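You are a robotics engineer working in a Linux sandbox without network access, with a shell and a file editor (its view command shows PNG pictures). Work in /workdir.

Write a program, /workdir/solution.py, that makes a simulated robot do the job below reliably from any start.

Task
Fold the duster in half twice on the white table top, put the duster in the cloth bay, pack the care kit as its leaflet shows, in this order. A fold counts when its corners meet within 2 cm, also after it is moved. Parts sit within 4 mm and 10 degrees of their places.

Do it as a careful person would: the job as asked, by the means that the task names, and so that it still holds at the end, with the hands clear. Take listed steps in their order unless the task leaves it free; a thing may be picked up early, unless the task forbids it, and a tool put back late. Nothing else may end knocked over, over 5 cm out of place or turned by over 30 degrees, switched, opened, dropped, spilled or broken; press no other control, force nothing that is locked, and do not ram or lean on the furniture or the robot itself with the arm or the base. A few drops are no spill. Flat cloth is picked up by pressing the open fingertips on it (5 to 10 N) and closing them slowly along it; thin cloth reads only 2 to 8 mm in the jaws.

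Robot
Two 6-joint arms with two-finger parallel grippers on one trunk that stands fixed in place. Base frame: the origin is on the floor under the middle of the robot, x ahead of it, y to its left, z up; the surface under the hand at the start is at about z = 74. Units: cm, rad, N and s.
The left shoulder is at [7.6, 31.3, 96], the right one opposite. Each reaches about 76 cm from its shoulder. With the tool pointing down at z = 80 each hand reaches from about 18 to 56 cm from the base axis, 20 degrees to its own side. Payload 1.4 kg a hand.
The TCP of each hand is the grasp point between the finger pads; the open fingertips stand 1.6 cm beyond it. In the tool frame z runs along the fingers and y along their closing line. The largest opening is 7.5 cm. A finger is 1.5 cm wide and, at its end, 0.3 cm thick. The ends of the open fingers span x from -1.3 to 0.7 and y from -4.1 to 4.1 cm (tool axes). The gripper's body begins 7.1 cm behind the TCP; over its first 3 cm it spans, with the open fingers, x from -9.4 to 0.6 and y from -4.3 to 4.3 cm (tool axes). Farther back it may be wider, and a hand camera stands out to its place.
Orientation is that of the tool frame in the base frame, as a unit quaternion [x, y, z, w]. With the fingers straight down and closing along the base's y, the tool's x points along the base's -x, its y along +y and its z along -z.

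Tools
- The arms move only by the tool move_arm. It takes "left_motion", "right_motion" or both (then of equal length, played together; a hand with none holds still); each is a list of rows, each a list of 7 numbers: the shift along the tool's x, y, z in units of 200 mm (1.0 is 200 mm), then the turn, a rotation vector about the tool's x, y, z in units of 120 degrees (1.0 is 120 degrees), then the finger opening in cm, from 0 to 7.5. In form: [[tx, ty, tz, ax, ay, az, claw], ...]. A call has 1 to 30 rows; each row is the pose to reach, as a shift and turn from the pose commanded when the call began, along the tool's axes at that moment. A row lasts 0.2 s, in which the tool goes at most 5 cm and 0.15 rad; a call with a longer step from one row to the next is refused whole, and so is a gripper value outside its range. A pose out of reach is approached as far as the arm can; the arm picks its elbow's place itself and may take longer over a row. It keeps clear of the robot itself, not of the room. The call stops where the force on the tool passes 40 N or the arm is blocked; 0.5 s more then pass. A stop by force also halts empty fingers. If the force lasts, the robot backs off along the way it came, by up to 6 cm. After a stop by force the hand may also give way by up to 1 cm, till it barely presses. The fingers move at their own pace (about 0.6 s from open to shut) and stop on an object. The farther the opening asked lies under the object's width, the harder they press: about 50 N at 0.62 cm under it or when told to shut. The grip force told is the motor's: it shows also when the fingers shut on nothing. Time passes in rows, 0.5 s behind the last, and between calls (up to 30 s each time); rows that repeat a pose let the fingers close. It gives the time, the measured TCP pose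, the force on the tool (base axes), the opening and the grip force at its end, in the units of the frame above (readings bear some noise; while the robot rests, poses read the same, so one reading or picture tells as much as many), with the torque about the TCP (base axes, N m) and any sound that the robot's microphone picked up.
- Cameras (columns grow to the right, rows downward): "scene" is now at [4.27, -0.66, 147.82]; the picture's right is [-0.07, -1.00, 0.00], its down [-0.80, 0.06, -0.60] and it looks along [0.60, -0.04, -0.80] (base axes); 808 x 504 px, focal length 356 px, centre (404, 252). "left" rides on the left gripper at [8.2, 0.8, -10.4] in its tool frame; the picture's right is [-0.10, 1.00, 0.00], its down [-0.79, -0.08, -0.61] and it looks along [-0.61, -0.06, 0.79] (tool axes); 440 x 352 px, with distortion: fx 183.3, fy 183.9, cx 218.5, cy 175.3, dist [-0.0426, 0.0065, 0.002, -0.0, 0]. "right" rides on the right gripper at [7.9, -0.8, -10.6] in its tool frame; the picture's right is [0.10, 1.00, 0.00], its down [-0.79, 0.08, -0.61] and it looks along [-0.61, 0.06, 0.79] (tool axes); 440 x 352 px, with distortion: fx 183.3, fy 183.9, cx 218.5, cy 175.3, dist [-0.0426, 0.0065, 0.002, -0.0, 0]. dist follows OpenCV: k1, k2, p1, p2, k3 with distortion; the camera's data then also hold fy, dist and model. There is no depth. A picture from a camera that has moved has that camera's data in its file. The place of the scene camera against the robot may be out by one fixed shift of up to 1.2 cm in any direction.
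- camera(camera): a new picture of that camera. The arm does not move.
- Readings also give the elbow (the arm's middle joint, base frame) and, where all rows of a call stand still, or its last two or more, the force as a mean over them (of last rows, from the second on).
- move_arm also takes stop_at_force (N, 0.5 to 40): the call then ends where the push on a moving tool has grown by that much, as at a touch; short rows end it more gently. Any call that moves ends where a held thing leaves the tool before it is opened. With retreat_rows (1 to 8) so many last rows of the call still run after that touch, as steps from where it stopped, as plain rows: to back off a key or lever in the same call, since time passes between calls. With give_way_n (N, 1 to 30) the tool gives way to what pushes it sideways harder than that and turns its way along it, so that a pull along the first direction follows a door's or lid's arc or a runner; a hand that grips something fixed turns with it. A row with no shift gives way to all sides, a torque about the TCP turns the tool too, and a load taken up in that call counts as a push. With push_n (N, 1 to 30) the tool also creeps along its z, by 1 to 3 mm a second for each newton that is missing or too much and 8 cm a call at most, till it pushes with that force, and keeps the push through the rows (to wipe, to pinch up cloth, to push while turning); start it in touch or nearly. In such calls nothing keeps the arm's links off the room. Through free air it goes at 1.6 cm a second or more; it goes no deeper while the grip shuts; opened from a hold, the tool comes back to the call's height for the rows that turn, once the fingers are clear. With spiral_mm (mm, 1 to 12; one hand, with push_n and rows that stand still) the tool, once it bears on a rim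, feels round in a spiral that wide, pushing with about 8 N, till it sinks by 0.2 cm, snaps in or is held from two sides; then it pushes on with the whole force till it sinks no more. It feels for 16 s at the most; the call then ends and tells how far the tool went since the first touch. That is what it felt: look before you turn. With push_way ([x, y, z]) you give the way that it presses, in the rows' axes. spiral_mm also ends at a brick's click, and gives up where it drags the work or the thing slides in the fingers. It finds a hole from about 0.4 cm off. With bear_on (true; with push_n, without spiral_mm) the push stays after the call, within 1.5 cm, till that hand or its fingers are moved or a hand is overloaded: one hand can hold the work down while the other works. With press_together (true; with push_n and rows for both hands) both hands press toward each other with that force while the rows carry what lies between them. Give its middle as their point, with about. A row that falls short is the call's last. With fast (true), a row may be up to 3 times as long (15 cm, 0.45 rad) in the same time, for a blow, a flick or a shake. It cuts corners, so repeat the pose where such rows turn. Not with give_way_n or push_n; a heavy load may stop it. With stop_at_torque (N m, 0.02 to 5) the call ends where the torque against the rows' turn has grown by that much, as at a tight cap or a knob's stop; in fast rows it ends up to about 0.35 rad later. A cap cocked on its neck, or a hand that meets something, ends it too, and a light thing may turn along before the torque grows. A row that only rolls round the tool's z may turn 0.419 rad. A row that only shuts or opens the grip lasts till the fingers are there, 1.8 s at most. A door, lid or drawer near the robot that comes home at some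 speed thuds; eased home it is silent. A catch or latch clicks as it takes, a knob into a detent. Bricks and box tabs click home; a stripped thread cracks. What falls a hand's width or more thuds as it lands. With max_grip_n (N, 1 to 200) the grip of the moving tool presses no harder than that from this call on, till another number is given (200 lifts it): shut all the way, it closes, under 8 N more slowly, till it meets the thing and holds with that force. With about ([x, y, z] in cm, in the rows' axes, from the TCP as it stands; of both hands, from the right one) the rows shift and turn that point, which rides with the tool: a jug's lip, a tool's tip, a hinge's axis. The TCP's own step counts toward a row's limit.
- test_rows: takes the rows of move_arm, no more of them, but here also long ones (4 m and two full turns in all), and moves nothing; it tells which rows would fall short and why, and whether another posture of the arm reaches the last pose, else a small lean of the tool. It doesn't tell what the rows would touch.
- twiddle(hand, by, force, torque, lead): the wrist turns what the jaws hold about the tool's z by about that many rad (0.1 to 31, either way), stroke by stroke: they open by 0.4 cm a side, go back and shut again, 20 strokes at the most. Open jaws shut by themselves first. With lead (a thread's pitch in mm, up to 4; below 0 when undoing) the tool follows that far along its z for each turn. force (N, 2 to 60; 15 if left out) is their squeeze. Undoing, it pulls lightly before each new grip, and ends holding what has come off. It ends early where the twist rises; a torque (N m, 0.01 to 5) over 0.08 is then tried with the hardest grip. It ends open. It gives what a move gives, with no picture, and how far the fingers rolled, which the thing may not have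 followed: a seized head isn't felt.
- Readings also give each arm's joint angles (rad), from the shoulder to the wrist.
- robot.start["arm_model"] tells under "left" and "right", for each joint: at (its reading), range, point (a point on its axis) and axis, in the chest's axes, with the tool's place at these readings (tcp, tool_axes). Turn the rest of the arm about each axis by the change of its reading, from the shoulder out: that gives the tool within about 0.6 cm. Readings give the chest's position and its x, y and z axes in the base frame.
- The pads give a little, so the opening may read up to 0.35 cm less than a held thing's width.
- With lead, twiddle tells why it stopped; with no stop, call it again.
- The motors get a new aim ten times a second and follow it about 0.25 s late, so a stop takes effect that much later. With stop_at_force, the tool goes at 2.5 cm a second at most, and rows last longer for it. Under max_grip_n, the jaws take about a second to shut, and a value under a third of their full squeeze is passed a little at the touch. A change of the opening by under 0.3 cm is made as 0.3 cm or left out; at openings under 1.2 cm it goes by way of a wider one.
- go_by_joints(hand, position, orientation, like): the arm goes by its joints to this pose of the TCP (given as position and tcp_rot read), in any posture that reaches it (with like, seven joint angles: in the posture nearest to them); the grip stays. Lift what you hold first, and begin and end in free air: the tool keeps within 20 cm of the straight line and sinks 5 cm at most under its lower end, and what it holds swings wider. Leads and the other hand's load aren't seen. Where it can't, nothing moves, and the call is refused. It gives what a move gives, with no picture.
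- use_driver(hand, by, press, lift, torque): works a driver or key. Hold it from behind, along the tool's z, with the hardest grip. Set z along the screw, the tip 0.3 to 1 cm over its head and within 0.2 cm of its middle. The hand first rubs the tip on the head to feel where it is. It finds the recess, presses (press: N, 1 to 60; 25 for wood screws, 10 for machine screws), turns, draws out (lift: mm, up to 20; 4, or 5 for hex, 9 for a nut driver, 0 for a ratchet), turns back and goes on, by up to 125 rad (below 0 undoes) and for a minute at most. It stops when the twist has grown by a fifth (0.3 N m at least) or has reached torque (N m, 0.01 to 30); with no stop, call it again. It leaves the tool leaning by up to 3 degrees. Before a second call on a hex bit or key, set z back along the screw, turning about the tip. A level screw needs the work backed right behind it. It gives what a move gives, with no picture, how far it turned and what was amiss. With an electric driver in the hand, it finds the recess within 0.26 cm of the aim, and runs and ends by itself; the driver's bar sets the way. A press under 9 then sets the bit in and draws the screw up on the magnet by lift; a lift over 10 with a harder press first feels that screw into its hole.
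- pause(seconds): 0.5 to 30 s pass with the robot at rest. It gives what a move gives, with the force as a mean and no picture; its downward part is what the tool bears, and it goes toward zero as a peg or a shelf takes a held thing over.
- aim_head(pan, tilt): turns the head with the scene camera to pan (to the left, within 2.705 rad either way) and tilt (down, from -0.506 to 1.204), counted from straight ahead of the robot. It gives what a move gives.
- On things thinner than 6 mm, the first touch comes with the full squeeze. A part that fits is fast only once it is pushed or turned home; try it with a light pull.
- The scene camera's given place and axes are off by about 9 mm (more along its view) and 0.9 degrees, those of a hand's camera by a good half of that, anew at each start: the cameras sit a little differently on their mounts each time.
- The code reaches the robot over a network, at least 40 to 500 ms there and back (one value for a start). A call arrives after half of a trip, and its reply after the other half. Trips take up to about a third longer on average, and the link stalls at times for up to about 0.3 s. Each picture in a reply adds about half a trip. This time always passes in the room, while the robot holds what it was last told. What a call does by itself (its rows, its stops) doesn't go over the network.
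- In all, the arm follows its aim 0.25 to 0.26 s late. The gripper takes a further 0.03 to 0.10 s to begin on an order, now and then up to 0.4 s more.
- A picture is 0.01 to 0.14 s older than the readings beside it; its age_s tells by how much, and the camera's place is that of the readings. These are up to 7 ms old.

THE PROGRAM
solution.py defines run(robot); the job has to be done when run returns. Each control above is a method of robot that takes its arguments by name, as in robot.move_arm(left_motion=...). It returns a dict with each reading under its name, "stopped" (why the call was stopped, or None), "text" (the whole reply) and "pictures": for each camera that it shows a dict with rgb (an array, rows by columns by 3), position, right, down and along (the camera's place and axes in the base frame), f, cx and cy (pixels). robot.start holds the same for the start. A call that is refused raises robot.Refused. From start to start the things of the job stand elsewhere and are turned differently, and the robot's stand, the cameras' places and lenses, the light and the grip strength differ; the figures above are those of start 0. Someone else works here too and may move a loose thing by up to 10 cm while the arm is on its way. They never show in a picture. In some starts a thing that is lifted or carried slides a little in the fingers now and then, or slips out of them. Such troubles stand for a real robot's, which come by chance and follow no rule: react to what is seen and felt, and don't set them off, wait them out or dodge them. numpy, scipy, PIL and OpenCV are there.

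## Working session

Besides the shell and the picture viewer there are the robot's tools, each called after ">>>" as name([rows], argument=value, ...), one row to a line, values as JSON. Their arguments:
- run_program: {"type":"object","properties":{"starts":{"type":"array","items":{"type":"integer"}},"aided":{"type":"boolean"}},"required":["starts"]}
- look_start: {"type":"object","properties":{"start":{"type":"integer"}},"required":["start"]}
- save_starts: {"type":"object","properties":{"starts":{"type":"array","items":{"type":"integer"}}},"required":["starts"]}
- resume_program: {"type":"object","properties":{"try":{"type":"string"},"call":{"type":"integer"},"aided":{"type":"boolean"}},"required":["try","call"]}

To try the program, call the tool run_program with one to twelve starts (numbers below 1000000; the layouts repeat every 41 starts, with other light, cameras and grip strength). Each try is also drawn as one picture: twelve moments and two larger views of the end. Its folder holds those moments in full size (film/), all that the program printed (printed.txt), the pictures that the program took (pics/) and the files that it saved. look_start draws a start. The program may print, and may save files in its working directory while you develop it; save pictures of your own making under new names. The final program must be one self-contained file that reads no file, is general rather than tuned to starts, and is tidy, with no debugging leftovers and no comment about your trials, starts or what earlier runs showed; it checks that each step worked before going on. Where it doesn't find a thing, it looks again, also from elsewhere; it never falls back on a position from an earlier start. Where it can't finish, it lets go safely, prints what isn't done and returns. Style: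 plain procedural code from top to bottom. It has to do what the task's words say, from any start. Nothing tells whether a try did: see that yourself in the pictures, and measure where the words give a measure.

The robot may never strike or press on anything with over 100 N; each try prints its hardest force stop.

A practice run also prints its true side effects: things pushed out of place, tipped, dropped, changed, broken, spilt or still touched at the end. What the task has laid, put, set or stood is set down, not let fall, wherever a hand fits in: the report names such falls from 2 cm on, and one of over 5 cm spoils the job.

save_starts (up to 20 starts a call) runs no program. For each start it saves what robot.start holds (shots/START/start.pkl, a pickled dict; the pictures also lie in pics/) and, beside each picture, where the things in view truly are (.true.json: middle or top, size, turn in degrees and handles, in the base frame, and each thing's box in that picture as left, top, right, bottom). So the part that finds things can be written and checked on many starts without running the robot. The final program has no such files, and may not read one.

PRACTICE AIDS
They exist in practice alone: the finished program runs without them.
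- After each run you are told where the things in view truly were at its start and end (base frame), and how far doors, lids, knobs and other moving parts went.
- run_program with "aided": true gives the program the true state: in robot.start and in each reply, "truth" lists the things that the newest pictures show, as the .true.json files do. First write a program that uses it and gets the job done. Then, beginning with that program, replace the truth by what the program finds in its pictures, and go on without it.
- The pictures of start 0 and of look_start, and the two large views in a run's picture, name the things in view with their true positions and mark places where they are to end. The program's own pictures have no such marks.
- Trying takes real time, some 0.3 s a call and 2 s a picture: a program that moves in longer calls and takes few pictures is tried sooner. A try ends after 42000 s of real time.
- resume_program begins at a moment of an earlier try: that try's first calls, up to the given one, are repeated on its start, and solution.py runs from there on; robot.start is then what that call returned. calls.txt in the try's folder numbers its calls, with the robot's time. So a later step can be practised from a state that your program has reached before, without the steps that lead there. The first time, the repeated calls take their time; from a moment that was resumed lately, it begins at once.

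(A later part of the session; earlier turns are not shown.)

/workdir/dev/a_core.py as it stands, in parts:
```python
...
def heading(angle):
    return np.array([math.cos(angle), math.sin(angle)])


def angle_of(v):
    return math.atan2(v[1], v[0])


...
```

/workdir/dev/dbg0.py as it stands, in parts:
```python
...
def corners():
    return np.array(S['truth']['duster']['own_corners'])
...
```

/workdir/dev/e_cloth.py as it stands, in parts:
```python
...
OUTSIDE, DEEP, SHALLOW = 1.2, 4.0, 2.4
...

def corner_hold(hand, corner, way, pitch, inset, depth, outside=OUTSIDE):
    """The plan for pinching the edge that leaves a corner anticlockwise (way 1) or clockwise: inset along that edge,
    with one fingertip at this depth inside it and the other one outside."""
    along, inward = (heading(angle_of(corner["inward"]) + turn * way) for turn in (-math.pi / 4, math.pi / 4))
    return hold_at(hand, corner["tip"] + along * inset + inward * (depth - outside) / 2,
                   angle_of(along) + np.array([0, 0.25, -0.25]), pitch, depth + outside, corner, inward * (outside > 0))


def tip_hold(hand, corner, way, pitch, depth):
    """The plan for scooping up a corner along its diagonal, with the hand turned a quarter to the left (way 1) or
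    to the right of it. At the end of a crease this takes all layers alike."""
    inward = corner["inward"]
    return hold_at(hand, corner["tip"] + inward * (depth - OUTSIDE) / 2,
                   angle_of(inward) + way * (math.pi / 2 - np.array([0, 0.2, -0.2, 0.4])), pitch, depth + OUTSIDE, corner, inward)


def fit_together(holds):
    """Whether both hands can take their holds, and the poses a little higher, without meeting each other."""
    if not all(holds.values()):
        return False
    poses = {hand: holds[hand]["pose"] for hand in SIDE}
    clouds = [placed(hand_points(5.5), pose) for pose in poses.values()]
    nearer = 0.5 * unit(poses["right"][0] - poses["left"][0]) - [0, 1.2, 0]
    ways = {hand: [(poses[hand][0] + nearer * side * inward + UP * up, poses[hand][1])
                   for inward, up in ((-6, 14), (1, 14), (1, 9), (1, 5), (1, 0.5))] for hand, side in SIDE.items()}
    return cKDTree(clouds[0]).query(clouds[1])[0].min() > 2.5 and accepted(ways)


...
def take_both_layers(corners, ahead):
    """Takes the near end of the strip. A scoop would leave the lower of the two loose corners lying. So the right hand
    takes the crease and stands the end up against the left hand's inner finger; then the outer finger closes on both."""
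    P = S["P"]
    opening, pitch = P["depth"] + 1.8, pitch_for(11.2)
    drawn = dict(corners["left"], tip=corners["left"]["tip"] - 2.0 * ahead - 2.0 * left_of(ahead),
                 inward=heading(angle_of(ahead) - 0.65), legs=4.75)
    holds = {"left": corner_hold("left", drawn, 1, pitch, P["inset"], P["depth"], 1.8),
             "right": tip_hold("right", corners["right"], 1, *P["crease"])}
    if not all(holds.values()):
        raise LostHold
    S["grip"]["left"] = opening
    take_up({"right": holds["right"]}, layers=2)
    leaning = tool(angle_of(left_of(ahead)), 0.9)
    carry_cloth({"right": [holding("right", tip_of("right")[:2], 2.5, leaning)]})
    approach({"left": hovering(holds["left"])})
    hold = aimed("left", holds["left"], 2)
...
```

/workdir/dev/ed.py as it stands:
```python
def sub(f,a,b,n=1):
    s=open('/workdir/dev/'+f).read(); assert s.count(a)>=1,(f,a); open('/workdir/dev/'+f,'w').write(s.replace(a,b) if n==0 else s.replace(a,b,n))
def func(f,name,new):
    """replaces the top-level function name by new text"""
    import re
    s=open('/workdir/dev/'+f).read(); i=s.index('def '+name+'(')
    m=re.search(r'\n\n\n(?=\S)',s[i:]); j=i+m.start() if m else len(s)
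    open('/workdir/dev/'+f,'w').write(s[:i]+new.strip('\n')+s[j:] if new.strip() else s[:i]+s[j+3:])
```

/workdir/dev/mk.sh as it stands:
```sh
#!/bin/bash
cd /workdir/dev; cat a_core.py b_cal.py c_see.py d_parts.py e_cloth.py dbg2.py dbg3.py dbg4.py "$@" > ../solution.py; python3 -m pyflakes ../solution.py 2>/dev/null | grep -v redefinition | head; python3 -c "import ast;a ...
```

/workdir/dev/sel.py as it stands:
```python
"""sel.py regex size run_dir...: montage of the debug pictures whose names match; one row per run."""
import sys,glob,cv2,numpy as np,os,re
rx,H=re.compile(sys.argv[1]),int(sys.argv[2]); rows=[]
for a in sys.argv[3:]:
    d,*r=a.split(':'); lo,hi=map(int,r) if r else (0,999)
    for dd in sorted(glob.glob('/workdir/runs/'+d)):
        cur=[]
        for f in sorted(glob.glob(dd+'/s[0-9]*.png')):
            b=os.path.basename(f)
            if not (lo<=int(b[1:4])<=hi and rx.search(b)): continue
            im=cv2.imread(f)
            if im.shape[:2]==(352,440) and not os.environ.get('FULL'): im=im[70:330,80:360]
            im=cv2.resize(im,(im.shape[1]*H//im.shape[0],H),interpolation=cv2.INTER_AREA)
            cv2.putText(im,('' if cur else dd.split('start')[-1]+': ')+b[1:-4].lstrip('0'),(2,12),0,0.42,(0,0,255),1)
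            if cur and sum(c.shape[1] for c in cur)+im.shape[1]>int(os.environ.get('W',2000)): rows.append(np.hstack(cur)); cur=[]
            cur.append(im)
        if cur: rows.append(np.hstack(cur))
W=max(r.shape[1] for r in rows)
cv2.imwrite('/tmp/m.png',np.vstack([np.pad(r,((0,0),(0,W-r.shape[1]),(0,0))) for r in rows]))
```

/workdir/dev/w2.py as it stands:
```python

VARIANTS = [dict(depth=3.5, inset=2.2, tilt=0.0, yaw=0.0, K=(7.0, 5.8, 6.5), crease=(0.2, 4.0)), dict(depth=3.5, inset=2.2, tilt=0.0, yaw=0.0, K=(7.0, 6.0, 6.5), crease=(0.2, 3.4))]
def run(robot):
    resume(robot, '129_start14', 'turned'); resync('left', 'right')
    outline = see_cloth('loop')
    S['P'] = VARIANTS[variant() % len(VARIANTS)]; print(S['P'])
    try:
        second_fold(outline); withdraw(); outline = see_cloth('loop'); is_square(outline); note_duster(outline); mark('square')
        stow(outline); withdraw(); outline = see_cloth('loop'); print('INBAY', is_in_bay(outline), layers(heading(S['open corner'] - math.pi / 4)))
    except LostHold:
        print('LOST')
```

View /tmp/m.png

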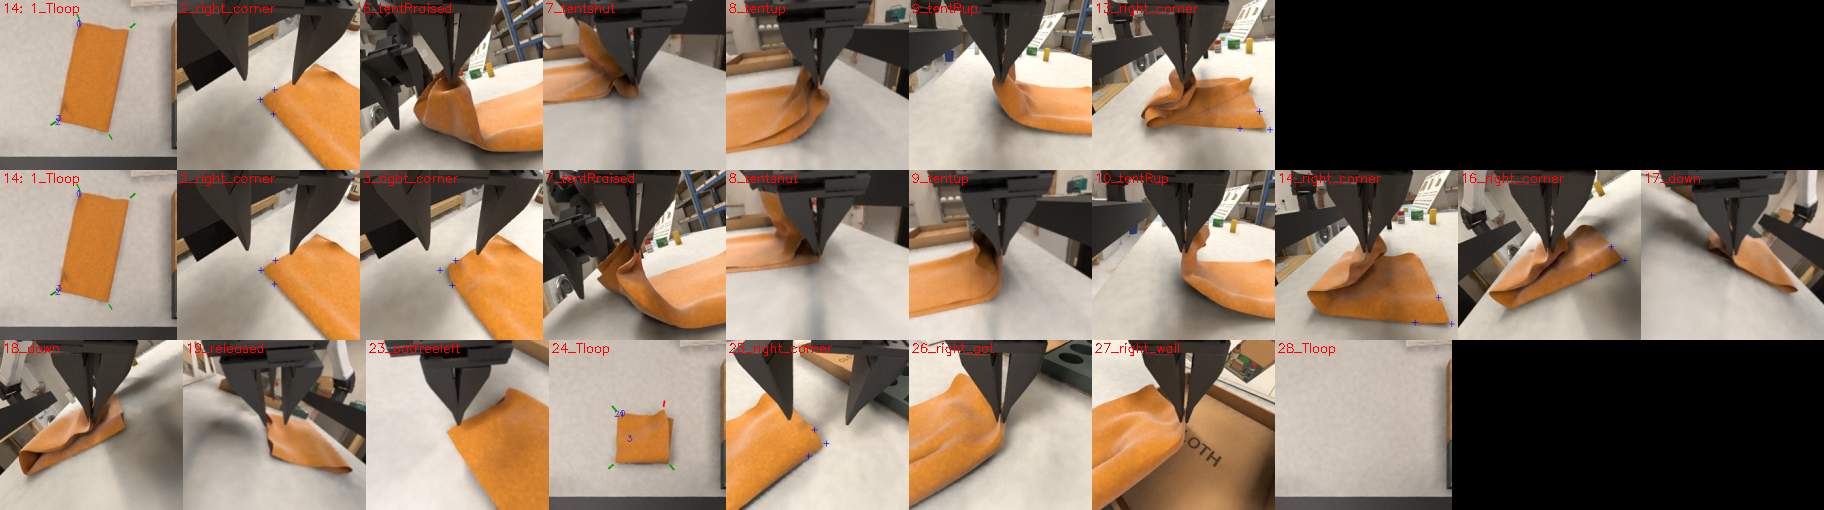

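```bash
cd /workdir/runs; for r in 129 130 131 132 133 134 135; do echo == $r; grep -E "depth|pinch right|TENT (crease|raised|shut|up)|RELEASED|PATTED" ${r}_*/log.txt | cut -c1-190 | head -8; done
```

```text
== 129
 459.0    pinch right [27.3  -4.28] down [ 0.4   0.14 -0.33] got [ 2.16  0.3  -0.3 ] gap 0.22 56.3 (3, array([ 0.7, 13.1]))
 459.0 TENT crease top/bottom [[-0.8, -1.4, 0.8], [-0.5, -1.9, 0.1]] tipz 0.46 K [ 1.1 10.1  2.6] F 3.6 4.59 0.22 far [56.3  2.5 74.3]
 461.3 TENT raised top/bottom [[-0.1, -1.3, 1.8], [-0.6, -1.5, 0.6]] tipz 0.50 K [4.2 6.9 6.2] F 4.9 4.62 0.22 far [56.3  2.5 74.3]
 465.2 TENT shut top/bottom [[0.1, -1.5, 2.0], [0.1, -2.4, 0.3]] tipz 0.40 K [2.4 6.6 6.2] F 7.0 0.18 0.22 far [56.4  2.4 74.3]
 467.2 TENT up top/bottom [[0.0, -1.4, 7.6], [-0.0, -2.4, 6.0]] tipz 6.10 K [ 0.2 10.1  6.8] F -2.2 0.18 0.22 far [56.   2.8 74.3]
 484.7 RELEASED (-0.3 0.0 0.2) (0.8 -1.3 0.3) (-1.0 -1.2 1.4) max 2.1
 505.2 PATTED (-0.3 0.0 0.1) (1.3 -1.2 0.0) (-0.1 -1.1 1.1) max 2.0
== 130
 434.4 {'depth': 2.2, 'inset': 3.2, 'down': 0.3, 'K': (3.3, 5.2, 7.2)}
 455.6    pinch right [27.3  -4.09] down [ 0.21  0.02 -0.33] got [ 2.12  0.5  -0.3 ] gap 0.18 55.9 (3, array([ 1.1, 13.4]))
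 455.6 TENT crease top/bottom [[-0.5, -1.5, 0.5], [-0.4, -1.6, 0.1]] tipz 0.55 K [1.4 9.9 2.4] F 1.9 3.81 0.18 far [55.9  2.6 74.3]
 458.0 TENT raised top/bottom [[-0.1, -1.5, 1.3], [-0.4, -1.6, 0.4]] tipz 0.54 K [5.2 5.8 6.3] F 2.4 3.81 0.18 far [55.9  2.6 74.3]
 461.5 TENT shut top/bottom [[0.1, -0.4, 1.9], [-2.3, -1.1, 0.6]] tipz 0.48 K [3.8 5.4 6.3] F 2.2 0.18 0.18 far [55.4  3.  74.2]
 463.4 TENT up top/bottom [[-0.1, -0.4, 8.1], [-6.0, 1.4, 0.1]] tipz 6.72 K [0.2 9.5 6.9] F -0.6 0.18 0.18 far [54.9  3.5 74.1]
== 131
 434.4 {'depth': 3.0, 'inset': 2.4, 'down': -0.3, 'K': (3.6, 5.6, 7.8)}
 458.0    pinch right [27.27 -4.08] down [ 0.26 -0.01 -0.3 ] got [ 1.97  0.32 -0.28] gap 0.26 56.0 (3, array([ 1. , 14.3]))
 458.0 TENT crease top/bottom [[-1.9, -0.8, 0.3], [-2.3, -0.8, 0.1]] tipz 0.70 K [ 1.  11.7  2.1] F 0.4 4.62 0.26 far [55.4  2.7 74.3]
 460.7 TENT raised top/bottom [[-1.2, -0.7, 2.2], [-1.5, -0.5, 2.1]] tipz 0.72 K [6.  5.6 7.5] F 1.3 4.62 0.22 far [55.5  2.7 74.3]
 464.6 TENT shut top/bottom [[0.2, -0.7, 3.4], [0.1, -0.4, 2.0]] tipz 0.54 K [3.9 5.3 7.5] F 1.9 0.18 0.22 far [55.3  2.9 74.3]
 466.4 TENT up top/bottom [[-0.0, -0.7, 9.1], [-0.1, -0.4, 7.7]] tipz 6.32 K [ 0.5 11.2  6.7] F -1.1 0.18 0.22 far [55.3  2.9 74.3]
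 484.7 RELEASED (-0.1 0.0 0.1) (0.9 -0.6 0.4) (-0.6 -0.7 0.9) max 1.5
 507.9 PATTED (-0.2 0.1 0.0) (0.9 -0.6 0.0) (-0.5 -0.6 0.5) max 1.4
== 132
 434.4 {'depth': 3.0, 'inset': 3.6, 'down': 0.0, 'K': (1.0, 6.6, 6.4)}
 455.8    pinch right [27.27 -4.18] down [ 0.27  0.02 -0.33] got [ 2.16  0.34 -0.29] gap 0.22 56.2 (3, array([ 1.2, 13.7]))
 455.8 TENT crease top/bottom [[-0.4, -2.1, 0.4], [-0.9, -2.4, 0.1]] tipz 0.64 K [1.2 9.8 2.4] F 2.7 4.62 0.22 far [56.1  2.4 74.3]
 457.9 TENT raised top/bottom [[-0.8, -2.0, 0.9], [-1.0, -2.5, 0.1]] tipz 0.63 K [3.4 7.  5.8] F 1.6 4.62 0.22 far [56.1  2.4 74.3]
 461.8 TENT shut top/bottom [[0.1, -1.2, 1.7], [-3.5, -1.9, 0.1]] tipz 0.47 K [1.5 6.7 5.7] F 2.3 0.18 0.22 far [55.   3.1 74.5]
 463.5 TENT up top/bottom [[-0.2, -1.2, 7.5], [-6.1, 2.3, 1.1]] tipz 6.36 K [ 0.2 10.2  6.4] F -0.6 0.18 0.22 far [54.9  3.3 74.3]
== 133
 434.4 {'depth': 3.3, 'inset': 1.2, 'tilt': 0, 'yaw': 0, 'K': (7.5, 5.5, 5.5)}
 462.1    pinch right [27.37 -3.98] down [ 0.23 -0.08 -0.3 ] got [ 0.88  0.69 -0.26] gap 0.22 54.4 (3, array([ 3.2, 13.8]))
 471.3 TENT crease top/bottom [[-0.5, -0.9, 0.7], [-0.8, -1.4, 0.6]] tipz 0.75 K [3.5 9.8 1.9] F 0.2 5.11 0.22 far [53.5  2.5 74.3]
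 473.9 TENT raised top/bottom [[1.1, -0.9, 2.6], [1.1, -0.3, 2.5]] tipz 0.75 K [10.2  4.9  5.3] F 0.4 5.11 0.22 far [53.5  2.6 74.3]
 478.2 TENT shut top/bottom [[0.0, 0.3, 2.6], [0.1, 0.7, 2.7]] tipz 0.58 K [7.9 5.4 5.3] F 0.1 0.11 0.22 far [53.4  2.7 74.3]
 480.1 TENT up top/bottom [[-0.0, 0.4, 8.4], [-0.1, 0.7, 8.5]] tipz 6.36 K [ 0.3 11.5  6.9] F -0.8 0.11 0.22 far [52.2  2.9 74.3]
 498.9 RELEASED (-0.5 0.2 0.0) (1.5 -2.4 0.5) (0.8 -3.0 0.8) max 3.5
 522.3 PATTED (-0.5 0.3 0.0) (1.5 -2.3 0.4) (0.8 -2.9 0.7) max 3.5
== 134
 434.4 {'depth': 3.3, 'inset': 1.2, 'tilt': 0.25, 'yaw': 0.35, 'K': (5.0, 5.6, 8.5)}
 462.1    pinch right [27.37 -3.98] down [ 0.23 -0.08 -0.3 ] got [ 0.88  0.69 -0.26] gap 0.22 54.4 (3, array([ 3.2, 13.8]))
 471.9 TENT crease top/bottom [[-0.5, -1.9, 0.6], [-1.2, -2.3, 0.7]] tipz 1.18 K [3.  8.9 1.9] F 1.2 5.11 0.22 far [53.5  2.5 74.3]
 474.5 TENT raised top/bottom [[0.3, -2.2, 2.8], [0.0, -1.3, 3.2]] tipz 1.18 K [7.3 4.2 8.3] F 0.8 5.11 0.22 far [53.5  2.5 74.3]
 478.8 TENT shut top/bottom [[-0.7, -0.6, 3.1], [-0.5, -0.0, 3.6]] tipz 1.54 K [5.5 5.6 8.3] F 0.2 0.15 0.22 far [52.5  3.3 74.3]
 480.7 TENT up top/bottom [[-0.1, -0.7, 8.6], [-0.1, -0.1, 9.1]] tipz 6.78 K [ 0.  11.2  7. ] F -0.5 0.15 0.22 far [51.8  3.3 74.3]
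 499.5 RELEASED (0.0 -0.2 0.1) (1.1 -1.9 0.3) (0.9 -1.9 0.5) max 2.2
 522.6 PATTED (0.0 -0.1 0.1) (1.5 -1.3 0.0) (1.5 -1.5 0.3) max 2.1
== 135
 434.4 {'depth': 2.6, 'inset': 1.0, 'tilt': 0, 'yaw': 0.35, 'K': (7.5, 5.5, 6.5)}
 455.0    pinch right [27.37 -3.98] down [ 0.25 -0.07 -0.31] got [ 1.13  0.57 -0.25] gap 0.22 45.1 (3, array([ 3., 14.]))
 464.9 TENT crease top/bottom [[-0.3, -1.5, 0.2], [-0.9, -1.5, 0.1]] tipz 0.70 K [3.3 9.1 1.9] F 0.1 4.44 0.22 far [53.7  2.8 74.3]
 467.4 TENT raised top/bottom [[2.2, 0.9, 2.0], [0.5, -0.4, 1.4]] tipz 0.69 K [9.7 4.3 6.4] F 2.2 4.44 0.22 far [53.8  2.8 74.3]
 471.3 TENT shut top/bottom [[1.0, 1.3, 2.0], [0.0, -0.1, 1.7]] tipz 0.58 K [8.1 5.4 6.5] F 0.2 0.15 0.22 far [53.8  2.8 74.3]
 473.4 TENT up top/bottom [[0.2, 0.4, 7.4], [-0.0, -0.2, 8.0]] tipz 6.81 K [ 0.2 11.6  6.9] F -0.9 0.15 0.22 far [51.6  3.1 74.3]
 492.0 RELEASED (0.3 -0.7 0.0) (-3.0 -1.3 0.2) (-0.5 -1.3 0.3) max 3.4
 515.5 PATTED (0.4 -0.7 0.0) (-2.7 -1.3 0.2) (-0.4 -1.2 0.3) max 3.2
```

```bash
cd /workdir/dev; W=1900 python3 sel.py 'tentcrease|tentraised|tentRraised|tentshut|tentup' 300 '131*' '139*' '138*' '143*'
```

```text
(no output)
```

View /tmp/m.png

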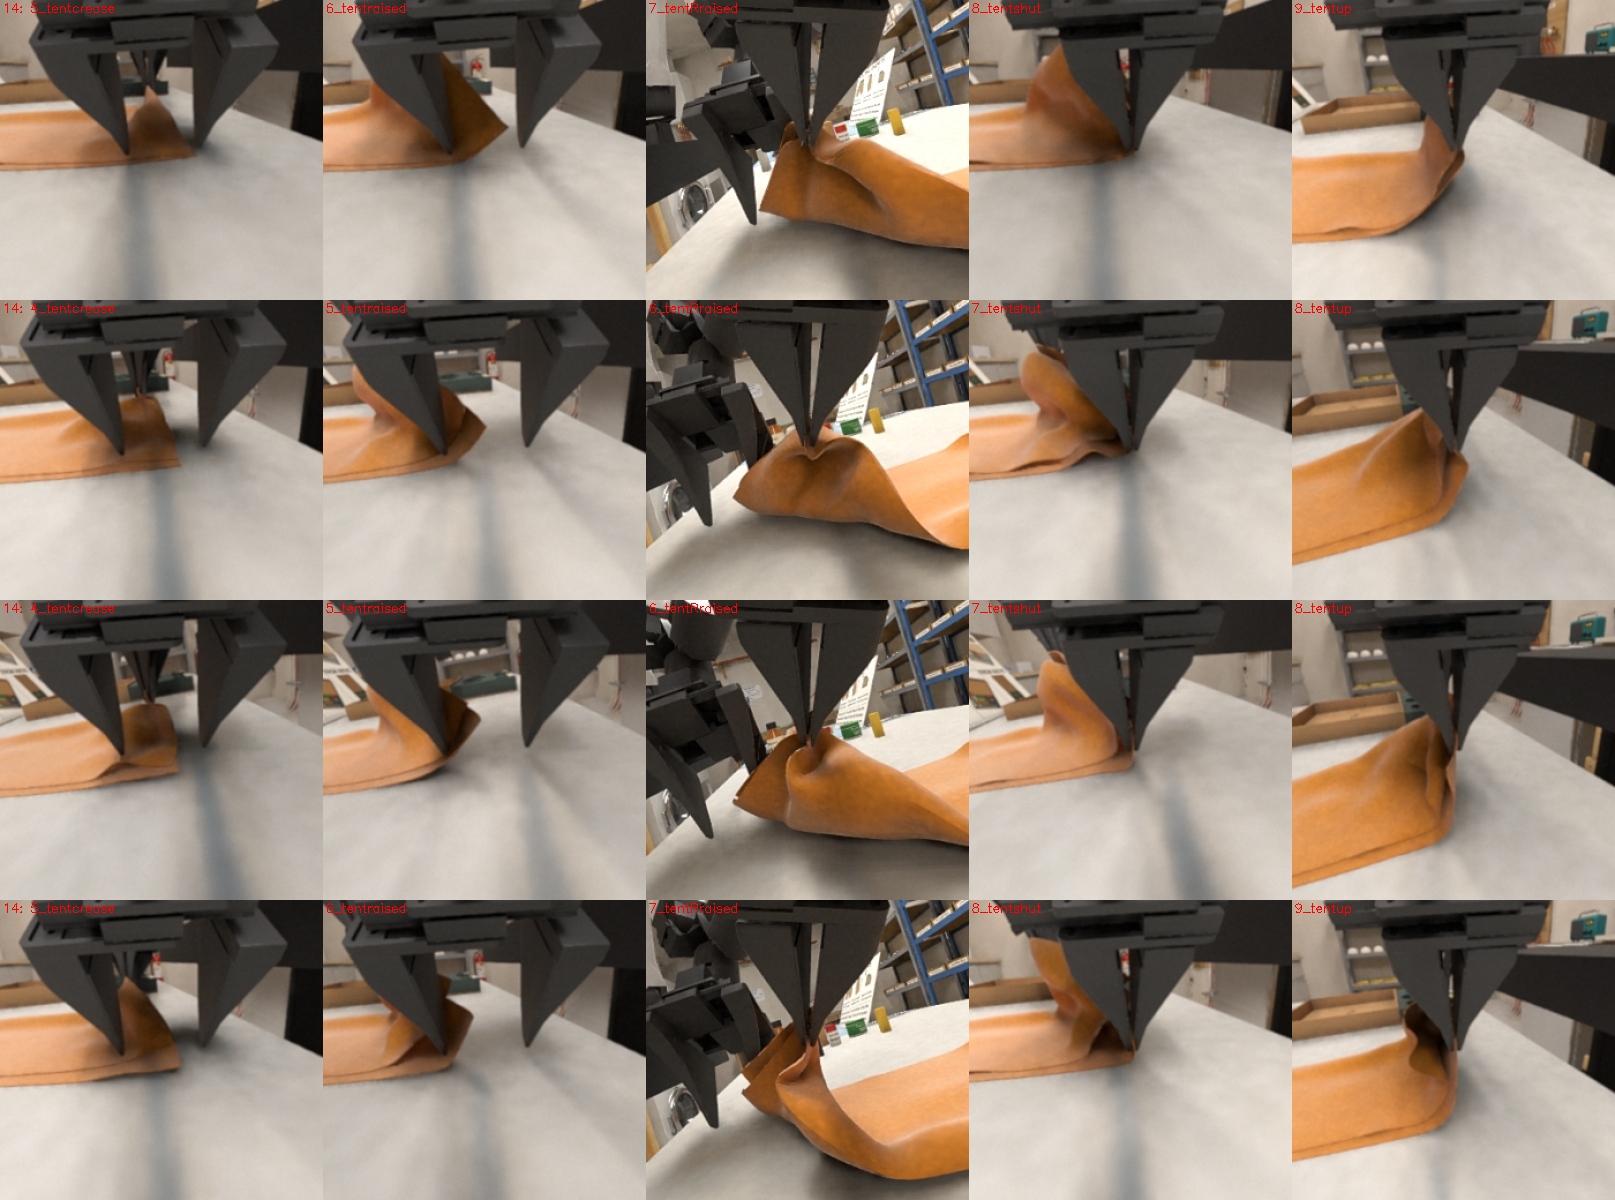

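```bash
cd /workdir/runs; for r in 110 111 112 113 114 115 116 117 118 119 120 121 122 123; do echo == $r; grep -vE "bear|corner |top |PLAY" ${r}_*/log.txt | cut -c1-200 | head -5; done
```

```text
== 110
   0.0 variant 0
 484.8 [30.95 -7.26] [ 0.02 -1.  ]
 505.4    shut [(0.3, 37.5)]
 506.6    pinch right [31.94  6.41] down [-0.36 -0.79  0.14] got [0.21 0.54 0.14] gap 0.3 37.6 (0, array([13.2,  0.9]))
 506.6 got ([[45.0, 9.7, 74.4], [44.0, -19.6, 74.8], [44.0, -19.2, 74.7], [45.0, 9.4, 74.4]], 0.48, 77.5) [29.3, 0.4, 28.6, 0.3, 28.9, 29.0] 0.3 tip [32.03  6.93 75.96]
== 111
   0.0 variant 1
 484.8 [30.95 -7.26] [ 0.02 -1.  ]
 503.8    shut [(0.2, 60.1)]
 504.9    pinch right [33.04  6.26] down [-0.34 -0.8   0.18] got [0.3  0.66 0.15] gap 0.2 60.0 (0, array([12.2,  1.1]))
 504.9 got ([[43.1, 10.0, 74.5], [44.2, -19.2, 74.8], [44.2, -18.8, 74.7], [44.2, 9.5, 74.4]], 0.46, 77.6) [29.2, 0.4, 28.3, 1.2, 28.8, 28.7] 0.2 tip [33.1   6.76 75.64]
== 112
   0.0 variant 2
 484.8 [30.95 -7.26] [ 0.02 -1.  ]
 507.4    shut [(0.4, 18.8)]
 508.6    pinch right [32.04  6.31] down [-0.4  -0.81  0.15] got [0.12 0.   0.12] gap 0.4 18.1 (0, array([13.1,  1.5]))
 508.6 got ([[43.9, 9.6, 74.5], [44.4, -19.7, 74.8], [44.4, -19.3, 74.7], [43.9, 9.3, 74.6]], 0.48, 78.4) [29.3, 0.4, 28.6, 0.3, 28.9, 29.0] 0.4 tip [32.15  6.4  76.03]
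== 113
   0.0 variant 3
 484.8 [30.95 -7.26] [ 0.02 -1.  ]
 507.9    shut [(0.17, 59.6)]
 509.1    pinch right [32.57  7.08] down [-0.37 -0.78  0.14] got [0.64 1.13 0.18] gap 0.17 60.0 (0, array([12.5,  0.2]))
 509.1 got ([[45.4, 8.8, 74.4], [43.6, -20.0, 74.8], [43.6, -19.6, 74.7], [45.6, 8.7, 74.4]], 0.49, 76.7) [28.9, 0.4, 28.4, 0.2, 28.5, 28.8] 0.17 tip [32.78  7.69 75.67]
== 114
   0.0 variant 0
 484.8 [30.95 -7.26] [ 0.02 -1.  ]
 501.9    shut [(0.17, 53.5)]
 503.1    pinch right [32.57  7.18] down [-0.38 -0.79  0.12] got [0.42 0.77 0.16] gap 0.17 54.2 (0, array([12.7,  0.4]))
 503.1 got ([[45.2, 8.9, 74.3], [43.4, -19.8, 74.8], [43.4, -19.4, 74.7], [45.4, 8.8, 74.4]], 0.49, 76.7) [28.8, 0.4, 28.3, 0.2, 28.4, 28.7] 0.17 tip [32.62  7.43 75.59]
== 115
   0.0 variant 1
 484.8 [30.95 -7.26] [ 0.02 -1.  ]
 506.5    shut [(0.76, 7.1)]
 507.7    pinch right [33.77  7.03] down [-0.37 -0.77  0.12] got [0.45 0.69 0.23] gap 0.17 45.6 (0, array([11.4,  0.5]))
 507.7 got ([[43.9, 9.2, 74.5], [44.7, -19.8, 74.8], [44.7, -19.3, 74.7], [44.1, 9.0, 74.5]], 0.49, 77.5) [29.0, 0.5, 28.3, 0.3, 28.5, 28.8] 0.17 tip [33.89  7.36 75.9 ]
== 116
   0.0 variant 2
 484.8 [30.95 -7.26] [ 0.02 -1.  ]
 506.5    shut [(0.76, 10.2)]
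 507.7    pinch right [33.27  7.06] down [-0.4  -0.76  0.11] got [0.54 0.79 0.48] gap 0.17 50.8 (0, array([12. ,  0.6]))
 507.7 got ([[43.8, 9.0, 74.3], [44.4, -19.9, 74.8], [44.4, -19.5, 74.7], [44.2, 8.8, 74.4]], 0.48, 77.1) [28.9, 0.4, 28.3, 0.5, 28.5, 28.7] 0.17 tip [33.23  7.24 76.02]
== 117
   0.0 variant 3
 484.8 [30.95 -7.26] [ 0.02 -1.  ]
 502.9    shut [(0.17, 60.5)]
 504.1    pinch right [33.27  7.06] down [-0.36 -0.79  0.11] got [0.5  0.84 0.18] gap 0.17 60.2 (0, array([11.8,  0.3]))
 504.1 got ([[45.0, 9.4, 74.5], [44.5, -19.9, 74.8], [44.5, -19.4, 74.7], [44.5, 9.1, 75.0]], 0.49, 76.4) [29.3, 0.5, 28.5, 0.8, 28.8, 29.0] 0.17 tip [33.45  7.6  75.55]
== 118
   0.0 variant 0
 500.1 rubbed left p [34.03 -1.02 75.83] aim [34.03 -1.02 75.83] F [-0.5, 0.8, 4.4] T [0.04, -0.01, -0.01] gap 0.0 42.7 None
 500.1    off [ 1.12  2.56 -0.1 ]
 500.1 rubbed right p [50.63 -6.65 75.89] aim [50.63 -6.65 75.89] F [-1.7, -1.3, 3.0] T [-0.05, 0.05, -0.01] gap 0.0 43.4 None
 500.1    off [-0.33 -2.25 -0.17]
== 119
   0.0 variant 1
 500.1 rubbed left p [34.03 -1.02 75.83] aim [34.03 -1.02 75.83] F [-0.5, 0.8, 4.4] T [0.04, -0.01, -0.01] gap 0.0 42.7 None
 500.1    off [ 1.12  2.56 -0.1 ]
 500.1 rubbed right p [50.63 -6.65 75.89] aim [50.63 -6.65 75.89] F [-1.7, -1.3, 3.0] T [-0.05, 0.05, -0.01] gap 0.0 43.4 None
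 500.1    off [-0.33 -2.25 -0.17]
== 120
   0.0 variant 0
 484.8 [30.95 -7.26] [ 0.02 -1.  ]
 508.1    shut [(0.17, 60.4)]
 509.3    pinch right [32.77  7.07] down [-0.38 -0.81  0.14] got [0.92 1.34 0.32] gap 0.17 59.8 (0, array([12.,  0.]))
 509.3 got ([[45.6, 9.2, 74.3], [43.8, -19.9, 74.8], [43.8, -19.5, 74.7], [45.9, 8.8, 74.4]], 0.5, 76.6) [29.2, 0.4, 28.4, 0.5, 28.8, 28.8] 0.17 tip [33.24  7.83 75.64]
== 121
   0.0 variant 1
 484.8 [30.95 -7.26] [ 0.02 -1.  ]
 508.1    shut [(0.17, 60.4)]
 509.3    pinch right [32.77  7.07] down [-0.38 -0.81  0.14] got [0.92 1.34 0.32] gap 0.17 59.8 (0, array([12.,  0.]))
 509.3 got ([[45.6, 9.2, 74.3], [43.8, -19.9, 74.8], [43.8, -19.5, 74.7], [45.9, 8.8, 74.4]], 0.5, 76.6) [29.2, 0.4, 28.4, 0.5, 28.8, 28.8] 0.17 tip [33.24  7.83 75.64]
== 122
   0.0 variant 2
 484.8 [30.95 -7.26] [ 0.02 -1.  ]
 503.1    shut [(0.17, 52.6)]
 504.3    pinch right [32.47  7.09] down [-0.34 -0.78  0.13] got [0.35 0.72 0.21] gap 0.17 52.8 (0, array([13. ,  0.7]))
 504.3 got ([[44.9, 8.9, 74.3], [43.9, -19.9, 74.8], [43.8, -19.5, 74.7], [44.9, 8.9, 74.4]], 0.49, 76.5) [28.8, 0.4, 28.4, 0.1, 28.4, 28.8] 0.17 tip [32.3   7.21 75.65]
== 123
   0.0 variant 3
 484.8 [30.95 -7.26] [ 0.02 -1.  ]
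 502.1    shut [(0.17, 59.8)]
 503.3    pinch right [32.47  7.09] down [-0.38 -0.83  0.11] got [0.45 0.84 0.18] gap 0.17 60.1 (0, array([12.9,  0.6]))
 503.3 got ([[44.9, 9.0, 74.3], [43.6, -19.8, 74.8], [43.6, -19.4, 74.7], [44.8, 9.0, 74.4]], 0.49, 76.4) [28.8, 0.4, 28.4, 0.1, 28.4, 28.8] 0.17 tip [32.33  7.27 75.4 ]
```

```bash
cd /workdir/dev; sed -n 1,399p a_core.py
```

```text
"""Folds the duster twice, puts it in the cloth bay and packs the care kit."""
import math
import re

import cv2
import numpy as np
from scipy.optimize import linear_sum_assignment
from scipy.spatial import cKDTree
from scipy.spatial.transform import Rotation

# Lengths are in cm and angles in rad. Poses are (position, axes) in the base frame, corrected by the calibration.
TABLE_Z = 74.0
OPEN = 7.5
UP = np.array([0.0, 0.0, 1.0])
SIDE = {"left": 1.0, "right": -1.0}
TIP = np.array([0.0, 0.0, 1.6])
FINGERS_DOWN = np.diag([-1.0, 1.0, -1.0])

# The arms' build: a yaw joint on a column, three pitch joints, a side joint and a roll joint.
# The columns stand on a plate, given by its front left top corner.
BASE = {"left": np.array([6.0, 30.0, 96.0]), "right": np.array([6.0, -30.0, 96.0])}
PLATE = np.array([16.3, 46.0, 86.0])
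WRIST_IN_TOOL = np.array([-4.4, 0.0, -16.64])
UPPER, FORE, WRIST_LINK, SHOULDER_OUT, FORE_BEND = 26.4, 25.22, 7.39, 2.0, 0.2404
LOW = np.array([-2.58, -1.53, 0.55, -1.535, -1.535, -2.059])
HIGH = np.array([2.58, 2.05, 3.054, 1.535, 1.535, 2.059])

S = {}


class Failed(Exception):
    """A step could not be done."""


# ---------------------------------------------------------------- geometry

def rot(v):
    return cv2.Rodrigues(np.array(v, float))[0]


def rotvec(m):
    return Rotation.from_matrix(m).as_rotvec()


def norm(v):
    return float(np.linalg.norm(v))


def unit(v):
    v = np.asarray(v, float)
    return v / (np.linalg.norm(v, axis=-1, keepdims=True) + 1e-12)


def wrap(angle, period=2 * math.pi):
    return (angle + period / 2) % period - period / 2


def at(xy, z):
    return np.array([xy[0], xy[1], z], float)


def heading(angle):
    return np.array([math.cos(angle), math.sin(angle)])


def angle_of(v):
    return math.atan2(v[1], v[0])


def left_of(v):
    return np.array([-v[1], v[0]])


def chain(a, b):
    return a[0] + a[1] @ b[0], a[1] @ b[1]


def inverse(a):
    return -a[1].T @ a[0], a[1].T


def raised(pose, height):
    return pose[0] + UP * height, pose[1]


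def turned(pose, angle):
    return pose[0], pose[1] @ rot([0, 0, angle])


def nudged(pose, change):
    return pose[0] + change[:3], rot(change[3:6]) @ pose[1]


def robust_fit(errors, x, spread, scales):
    """Finds the x near zero (within about spread) that makes most of the errors small; scales narrow down."""
    x, spread = np.array(x, float), np.asarray(spread, float)
    for scale in scales:
        error = errors(x)
        slope = np.stack([(errors(x + 1e-5 * step) - error) / 1e-5 for step in np.eye(len(x))], 1)
        change = np.zeros(len(x))
        for _ in range(6):
            weighted = slope.T / (scale ** 2 + (error + slope @ change) ** 2)
            change = -np.linalg.solve(weighted @ slope + np.diag(spread ** -2), weighted @ error + x / spread ** 2)
        x += change
    return x


# ---------------------------------------------------------------- the arms' kinematics

def tool(yaw=0.0, pitch=0.0, roll=0.0):
    """Fingers down, then leaning towards the heading yaw by pitch; they close across that heading."""
    return rot([0, 0, yaw]) @ rot([0, -pitch, 0]) @ rot([roll, 0, 0]) @ FINGERS_DOWN


def bearing(hand, p):
    return angle_of(np.asarray(p, float)[:2] - BASE[hand][:2])


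def wrist_axes(angles):
    return rot([0, angles[0] - math.pi, 0]) @ rot([angles[1], 0, 0]) @ FINGERS_DOWN @ rot([0, 0, angles[2]])


def wrist_angles(hand, p, R):
    local = rot([0, 0, -bearing(hand, p + R @ WRIST_IN_TOOL)]) @ R
    z = local[:, 2]
    link = unit([z[0], 0, z[2]])
    x = np.array([link[2], 0, -link[0]])
    return np.array([math.atan2(link[0], link[2]) % (2 * math.pi), math.asin(np.clip(z[1], -1, 1)),
                     math.atan2(np.cross(x, local[:, 0]) @ z, x @ local[:, 0])])


def wrist_pose(hand, p, angles):
    local = wrist_axes(angles)
    across = -(local @ WRIST_IN_TOOL)[1] / max(norm((p - BASE[hand])[:2]), 1e-6)
    return rot([0, 0, bearing(hand, p) - math.asin(np.clip(across, -1, 1))]) @ local


def joints_for(hand, p, R):
    w = p + R @ WRIST_IN_TOOL - BASE[hand]
    aim, side, roll = wrist_angles(hand, p, R)
    out = norm(w[:2]) - WRIST_LINK * math.sin(aim) - SHOULDER_OUT
    high = w[2] - WRIST_LINK * math.cos(aim)
    bend = math.acos(np.clip((out ** 2 + high ** 2 - UPPER ** 2 - FORE ** 2) / (2 * UPPER * FORE), -1, 1))
    shoulder = math.atan2(out, high) - math.atan2(FORE * math.sin(bend), UPPER + FORE * math.cos(bend))
    elbow = bend + FORE_BEND
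    return np.array([angle_of(w), shoulder, elbow, wrap(aim - shoulder - elbow), side, roll])


def pose_for(hand, q):
    links = ((UPPER, q[1]), (FORE, q[1] + q[2] - FORE_BEND), (WRIST_LINK, q[1] + q[2] + q[3]))
    wrist = [SHOULDER_OUT + sum(size * math.sin(a) for size, a in links), 0,
             sum(size * math.cos(a) for size, a in links)]
    turn = rot([0, 0, q[0]])
    R = turn @ wrist_axes([q[1] + q[2] + q[3], q[4], q[5]])
    return BASE[hand] + turn @ wrist - R @ WRIST_IN_TOOL, R


def true_pose(hand, read):
    """Where the tool really is when the motors read this pose."""
    fix = S["fix"][hand]
    return chain(chain(fix["base"], pose_for(hand, joints_for(hand, *read) + fix["joints"])), fix["tool"])


def motor_joints(hand, p, R):
    fix = S["fix"][hand]
    return joints_for(hand, *chain(chain(inverse(fix["base"]), (p, R)), inverse(fix["tool"]))) - fix["joints"]


def margin(hand, p, R, joints=slice(6)):
    """How far the nearest joint is from its limit at this pose; below zero it is out of reach."""
    q = motor_joints(hand, p, R)
    return float(np.minimum(q - LOW, HIGH - q)[joints].min())


# ---------------------------------------------------------------- moving

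def note(reply):
    S["last"] = reply
    for hand in SIDE:
        S["read"][hand] = (np.array(reply[hand + "_position"], float),
                           Rotation.from_quat(reply[hand + "_tcp_rot"]).as_matrix())
        S["pose"][hand] = true_pose(hand, S["read"][hand])
    return reply


def resync(*hands):
    """Takes the pose that a hand has reached as the one commanded."""
    for hand in hands:
        S["sent"][hand], S["aim"][hand] = S["read"][hand], S["pose"][hand]


def other_hand(hand):
    return "left" if hand == "right" else "right"


def gap(hand):
    return S["last"][hand + "_finger_gap"]


def row_of(step, opening):
    return [float(v) for v in (*step[0] / 20, *rotvec(step[1]) / math.radians(120), opening)]


def play(frames, **options):
    """Runs rows given as {hand: (position, axes, opening)}; tells whether all of them ran in full."""
    frames = rows_through(frames, 14.0 if options.get("fast") else 4.6)
    for first in range(0, len(frames), 30):
        chunk = frames[first:first + 30]
        motions, sent = {}, {}
        for hand in chunk[0]:
            motions[hand + "_motion"] = []
            for p, R, opening in (frame[hand] for frame in chunk):
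                sent[hand] = pose_for(hand, motor_joints(hand, p, R))
                motions[hand + "_motion"].append(row_of(chain(inverse(S["sent"][hand]), sent[hand]), opening))
        reply = note(S["robot"].move_arm(**motions, **options))
        whole = not reply["stopped"] and "hand out of reach" not in reply["text"]
        for hand, (p, R, opening) in chunk[-1].items():
            S["grip"][hand], S["sent"][hand], S["aim"][hand] = opening, sent[hand], (p, R)
            if not whole or "push_n" in options or norm(p - S["pose"][hand][0]) > 6:
                resync(hand)
        if not whole:
            print("   PLAY", reply["stopped"], [l for l in reply["text"].split("\n") if "out of reach" in l])  # DEV
            return False
    return True


def rows_through(frames, step=4.6):
    """Fills in rows between frames so that no hand passes the limits of a row."""
    last = {hand: S["aim"][hand] for hand in frames[0]}
    rows = []
    for frame in frames:
        turns = {hand: rotvec(last[hand][1].T @ frame[hand][1]) for hand in frame}
        count = max(1, *(math.ceil(max(norm(frame[hand][0] - last[hand][0]) / step, norm(turns[hand]) / 0.135))
                         for hand in frame))
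        for share in np.arange(1, count + 1) / count:
            rows.append({hand: (last[hand][0] + (p - last[hand][0]) * share,
                                last[hand][1] @ rot(turns[hand] * share), opening)
                         for hand, (p, _, opening) in frame.items()})
        last = {hand: frame[hand][:2] for hand in frame}
    return rows


def reachable_pose(hand, p, angles):
    """The pose with these wrist angles, the fingers leaning outwards as much as the reach needs."""
    for lean in np.arange(0, 1.5, 0.015):
        R = wrist_pose(hand, p, angles - [lean, 0, 0])
        if margin(hand, p, R, slice(1, 4)) > 0.04:
            return R
    return wrist_pose(hand, p, angles)


def frames_along(ways, step=4.0):
    """Frames that take each hand through its list of (position, axes); the hands pass their way points together."""
    last = {hand: (S["aim"][hand][0], wrist_angles(hand, *S["aim"][hand])) for hand in ways}
    frames = []
    for goals in zip(*ways.values()):
        goals = {hand: (p, wrist_angles(hand, p, R)) for hand, (p, R) in zip(ways, goals)}
        count = max(1, *(math.ceil(max(norm(p - last[hand][0]) / step, np.abs(a - last[hand][1]).max() / 0.115))
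                         for hand, (p, a) in goals.items()))
        for share in np.arange(1, count + 1) / count:
            frame = {}
            for hand, (p, angles) in goals.items():
                p0, angles0 = last[hand]
                between = p0 + (p - p0) * share
                frame[hand] = (between, reachable_pose(hand, between, angles0 + (angles - angles0) * share),
                               S["grip"][hand])
            frames.append(frame)
        last = goals
    return frames


def travel(ways, step=4.0, **options):
    return play(frames_along(ways, step), **options)


def accepted(ways):
    """Asks the robot whether the hands could take their ways, from the second pose on, without meeting the robot itself."""
    motions = {hand + "_motion": [row_of(chain(inverse(S["sent"][hand]), pose_for(hand, motor_joints(hand, *pose))),
                                         S["grip"][hand]) for pose in way] for hand, way in ways.items()}
    short = " ".join(re.findall(r"fall short: row ([\d, ]+)", S["robot"].test_rows(**motions)["text"]))
    return all(row == "1" for row in re.findall(r"\d+", short))


def has_room(hand, pose, spare=0.7):
    """Whether the hand keeps clear of the robot's own body at this pose, with some room to spare."""
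    p, R = pose
    return p[0] > 33 or p[2] > 98 and abs(p[1]) > 50 or accepted({hand: [(p + [10, 0, 8], R), (p + [0, 0, 3], R), (p - [spare, 0, 0], R)]})


def with_room(hand, pose):
    """The same pose, moved as far ahead as it takes to clear the robot's own body."""
    return next(moved for moved in ((pose[0] + [ahead, 0, 0], pose[1]) for ahead in range(0, 32, 2))
                if has_room(hand, moved))


def straight(hand, p, R=None, step=3.0, rest=0, **options):
    """Moves in a straight line without changing the lean for the sake of reach."""
    frame = {hand: (np.asarray(p, float), S["aim"][hand][1] if R is None else R, S["grip"][hand])}
    return play(rows_through([frame], step) + [frame] * rest, **options)


def set_grip(hands, openings, **options):
    return play([{hand: (*S["aim"][hand], opening) for hand in hands} for opening in openings], **options)


def park(*hands):
    """Lifts the hands and takes them to the sides, out of the scene camera's way."""
    ways = {}
    for hand in hands:
        p, R = S["aim"][hand]
        rest = (np.array([22.0, 52.0 * SIDE[hand], 100.0]), tool(0.9 * SIDE[hand], 0.1))
        if norm(p - rest[0]) > 3:
            up = with_room(hand, (at(p, max(p[2], 94.0)), R))
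            ways[hand] = [up, (np.array([max(up[0][0], 30.0), up[0][1], up[0][2]]), R) if abs(p[1]) < 44 else up, rest]
    if ways and not travel(ways):
        for hand, way in ways.items():
            if not travel({hand: [(S["aim"][hand][0] + [6, 0, 3], S["aim"][hand][1]), way[-1]]}):
                regain_posture(hand, way[-1])


def regain_posture(hand, pose):
    """Takes an arm that is stuck, as with its elbow bent the wrong way, to this pose by its joints."""
    q = motor_joints(hand, *pose)
    p, R = pose_for(hand, q)
    try:
        note(S["robot"].go_by_joints(hand=hand, position=p.tolist(), like=np.insert(q, 2, 0.0).tolist(),
                                     orientation=Rotation.from_matrix(R).as_quat().tolist()))
    except S["robot"].Refused as refusal:
        print("The arm cannot be moved by its joints:", refusal)
    resync(hand)


# ---------------------------------------------------------------- cameras

def camera_of(shot):
    axes = np.array([shot["right"], shot["down"], shot["along"]], float).T
    return {"pose": (np.array(shot["position"], float), Rotation.from_matrix(axes).as_matrix()),
            "f": np.array([shot["f"], shot.get("fy", shot["f"])], float),
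            "c": np.array([shot["cx"], shot["cy"]], float),
            "dist": np.array(shot.get("dist", np.zeros(5)), float), "rgb": np.asarray(shot["rgb"], np.uint8)}


def raw_picture(name):
    reply = S["robot"].camera(camera=name)
    S["truth"] = {t["name"]: t for t in reply.get("truth", [])}  # DEV
    return dict(camera_of(reply["pictures"][name]), name=name, gap=gap(name) if name in SIDE else None)


def calibrated(cam):
    """The same picture with the camera's true pose; of a hand's camera also with the tool's pose at that moment."""
    fix = S["fix"][cam["name"]]
    if cam["name"] == "scene":
        return dict(cam, pose=nudged(cam["pose"], fix))
    held_at = true_pose(cam["name"], chain(cam["pose"], inverse(fix["told mount"])))
    return dict(cam, pose=chain(held_at, fix["mount"]), tool=held_at)


def picture(name):
    return calibrated(raw_picture(name))


def distort(xy, k):
    x, y = xy[..., 0], xy[..., 1]
    r2 = np.minimum(x * x + y * y, 3.5)
    radial = 1 + r2 * (k[0] + r2 * (k[1] + r2 * k[4]))
    return np.stack([x * radial + 2 * k[2] * x * y + k[3] * (r2 + 2 * x * x),
                     y * radial + k[2] * (r2 + 2 * y * y) + 2 * k[3] * x * y], -1)


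def project(cam, points):
    q = (np.asarray(points, float) - cam["pose"][0]) @ cam["pose"][1]
    return distort(q[..., :2] / np.maximum(q[..., 2:], 0.01), cam["dist"]) * cam["f"] + cam["c"]


def sights(cam, pixels):
    """The unit rays through these pixels in the camera's own axes."""
    seen = (np.asarray(pixels, float) - cam["c"]) / cam["f"]
    xy = seen.copy()
    for _ in range(8):
        xy += seen - distort(xy, cam["dist"])
    return unit(np.concatenate([xy, np.ones_like(xy[..., :1])], -1))


def on_plane(cam, pixels, z):
    p, R = cam["pose"]
    rays = sights(cam, pixels) @ R.T
    return p + rays * ((z - p[2]) / np.minimum(rays[..., 2], -1e-3))[..., None]


def sample(image, pixels, outside=None):
    """The image's values at these pixels; beyond its border outside, or else the border's."""
    pixels = np.clip(pixels, -1e4, 1e4).astype(np.float32)
    flat = pixels.reshape(-1, 2)
    padded = np.zeros((-(-len(flat) // 256) * 256, 2), np.float32)
    padded[:len(flat)] = flat
    border = cv2.BORDER_REPLICATE if outside is None else cv2.BORDER_CONSTANT
    values = cv2.remap(image, padded.reshape(-1, 256, 2), None, cv2.INTER_LINEAR, borderMode=border,
                       borderValue=[outside or 0] * 4)
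    return values.reshape(-1, *image.shape[2:])[:len(flat)].reshape(pixels.shape[:-1] + image.shape[2:])
```

```bash
cd /workdir/dev; cat > /tmp/e.py <<'EOF'
from ed import *
import re
s=open('e_cloth.py').read()
i=s.index('def tip_hold'); j=s.index('def fit_together')
open('e_cloth.py','w').write(s[:i]+s[j:])
sub('e_cloth.py','inset, depth, outside=OUTSIDE):','inset, depth, outside=OUTSIDE, turn=0.0):')
sub('e_cloth.py','''(heading(angle_of(corner["inward"]) + turn * way) for turn in (-math.pi / 4, math.pi / 4))''','''(heading(angle_of(corner["inward"]) + side * way * math.pi / 4) for side in (-1, 1))''')
sub('e_cloth.py','angle_of(along) + np.array([0, 0.25, -0.25]), pitch','angle_of(along) + turn + np.array([0, 0.25, -0.25]), pitch')
sub('e_cloth.py','''tip_hold("right", corners["right"], 1, *P["crease"])}''','''corner_hold("right", corners["right"], 1, -0.2, *P["crease"], turn=math.pi - 0.2)}''')
sub('w2.py','crease=(0.2, 4.0)','crease=(2.2, 2.5)')
sub('w2.py','tilt=0.0, yaw=0.0, K=(7.0, 6.0, 6.5), crease=(0.2, 3.4)','tilt=0.2, yaw=0.2, K=(5.0, 5.6, 7.8), crease=(1.8, 2.5)')
EOF
PYTHONPATH=. python3 /tmp/e.py; ./mk.sh w2.py; rm -rf /tmp/variant; mkdir -p /tmp/variant
```

```text
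(no output)
```

>>> resume_program(try="129_start14", call=285, aided=true)

```text
start 14: the program ran to its end; ended at 436 s after 13 calls; force stops 0; side effects: none; picture: runs/144_start14/film.png
truly, at the start (base frame, cm): duster middle [35.6, 2.2, 76.0], its own corners [[30.9, 1.5, 74.1], [37.1, -7.0, 74.1], [29.6, -0.6, 76.0], [33.2, 14.6, 74.1]], 22% lying open; white table top top [51.0, -2.0, 74.0], turned -90.0 degrees; cloth bay top [44.5, -34.5, 74.4], turned -90.0 degrees; worktop oil bottle middle [31.4, 37.7, 79.6], turned 133.0 degrees; green beeswax tin middle [48.7, 27.4, 76.3], turned -168.0 degrees; touch up pot middle [45.0, 39.6, 76.9], turned 2.0 degrees; cork block middle [34.3, 27.7, 77.7], turned 118.0 degrees; brown filler stick middle [22.6, 14.2, 77.0], turned 57.0 degrees; white filler stick middle [23.5, 41.7, 77.0], turned 75.0 degrees; black filler stick middle [34.0, 18.7, 77.0], turned 141.0 degrees; yellow filler stick middle [56.1, 31.6, 77.0], turned -2.0 degrees; care kit caddy middle [38.1, -34.5, 75.7], turned -90.0 degrees
truly, at the end (base frame, cm): duster middle [41.3, -1.1, 74.2], its own corners [[56.2, 2.5, 74.4], [56.6, 2.6, 74.3], [28.6, 8.6, 74.5], [29.6, 8.3, 74.6]], 51% lying open; white table top top [51.0, -2.0, 74.0], turned -90.0 degrees; cloth bay top [44.5, -34.5, 74.4], turned -90.0 degrees; worktop oil bottle middle [31.4, 37.7, 79.6], turned 133.0 degrees; green beeswax tin middle [53.8, 44.8, 76.3], turned -147.0 degrees; touch up pot middle [45.0, 39.6, 76.9], turned 2.0 degrees; cork block middle [42.3, 49.0, 77.7], turned 118.0 degrees; brown filler stick middle [32.4, 47.2, 77.0], turned 122.0 degrees; white filler stick middle [23.5, 41.7, 77.0], turned 75.0 degrees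; black filler stick middle [38.5, 30.8, 77.0], turned -178.0 degrees; yellow filler stick middle [56.1, 31.6, 77.0], turned -2.0 degrees; care kit caddy middle [38.1, -34.5, 75.7], turned -90.0 degrees; folded shorts middle [36.0, 78.8, 76.4], turned -89.0 degrees; folded shorts middle [35.4, 77.9, 74.8], turned -91.0 degrees
```

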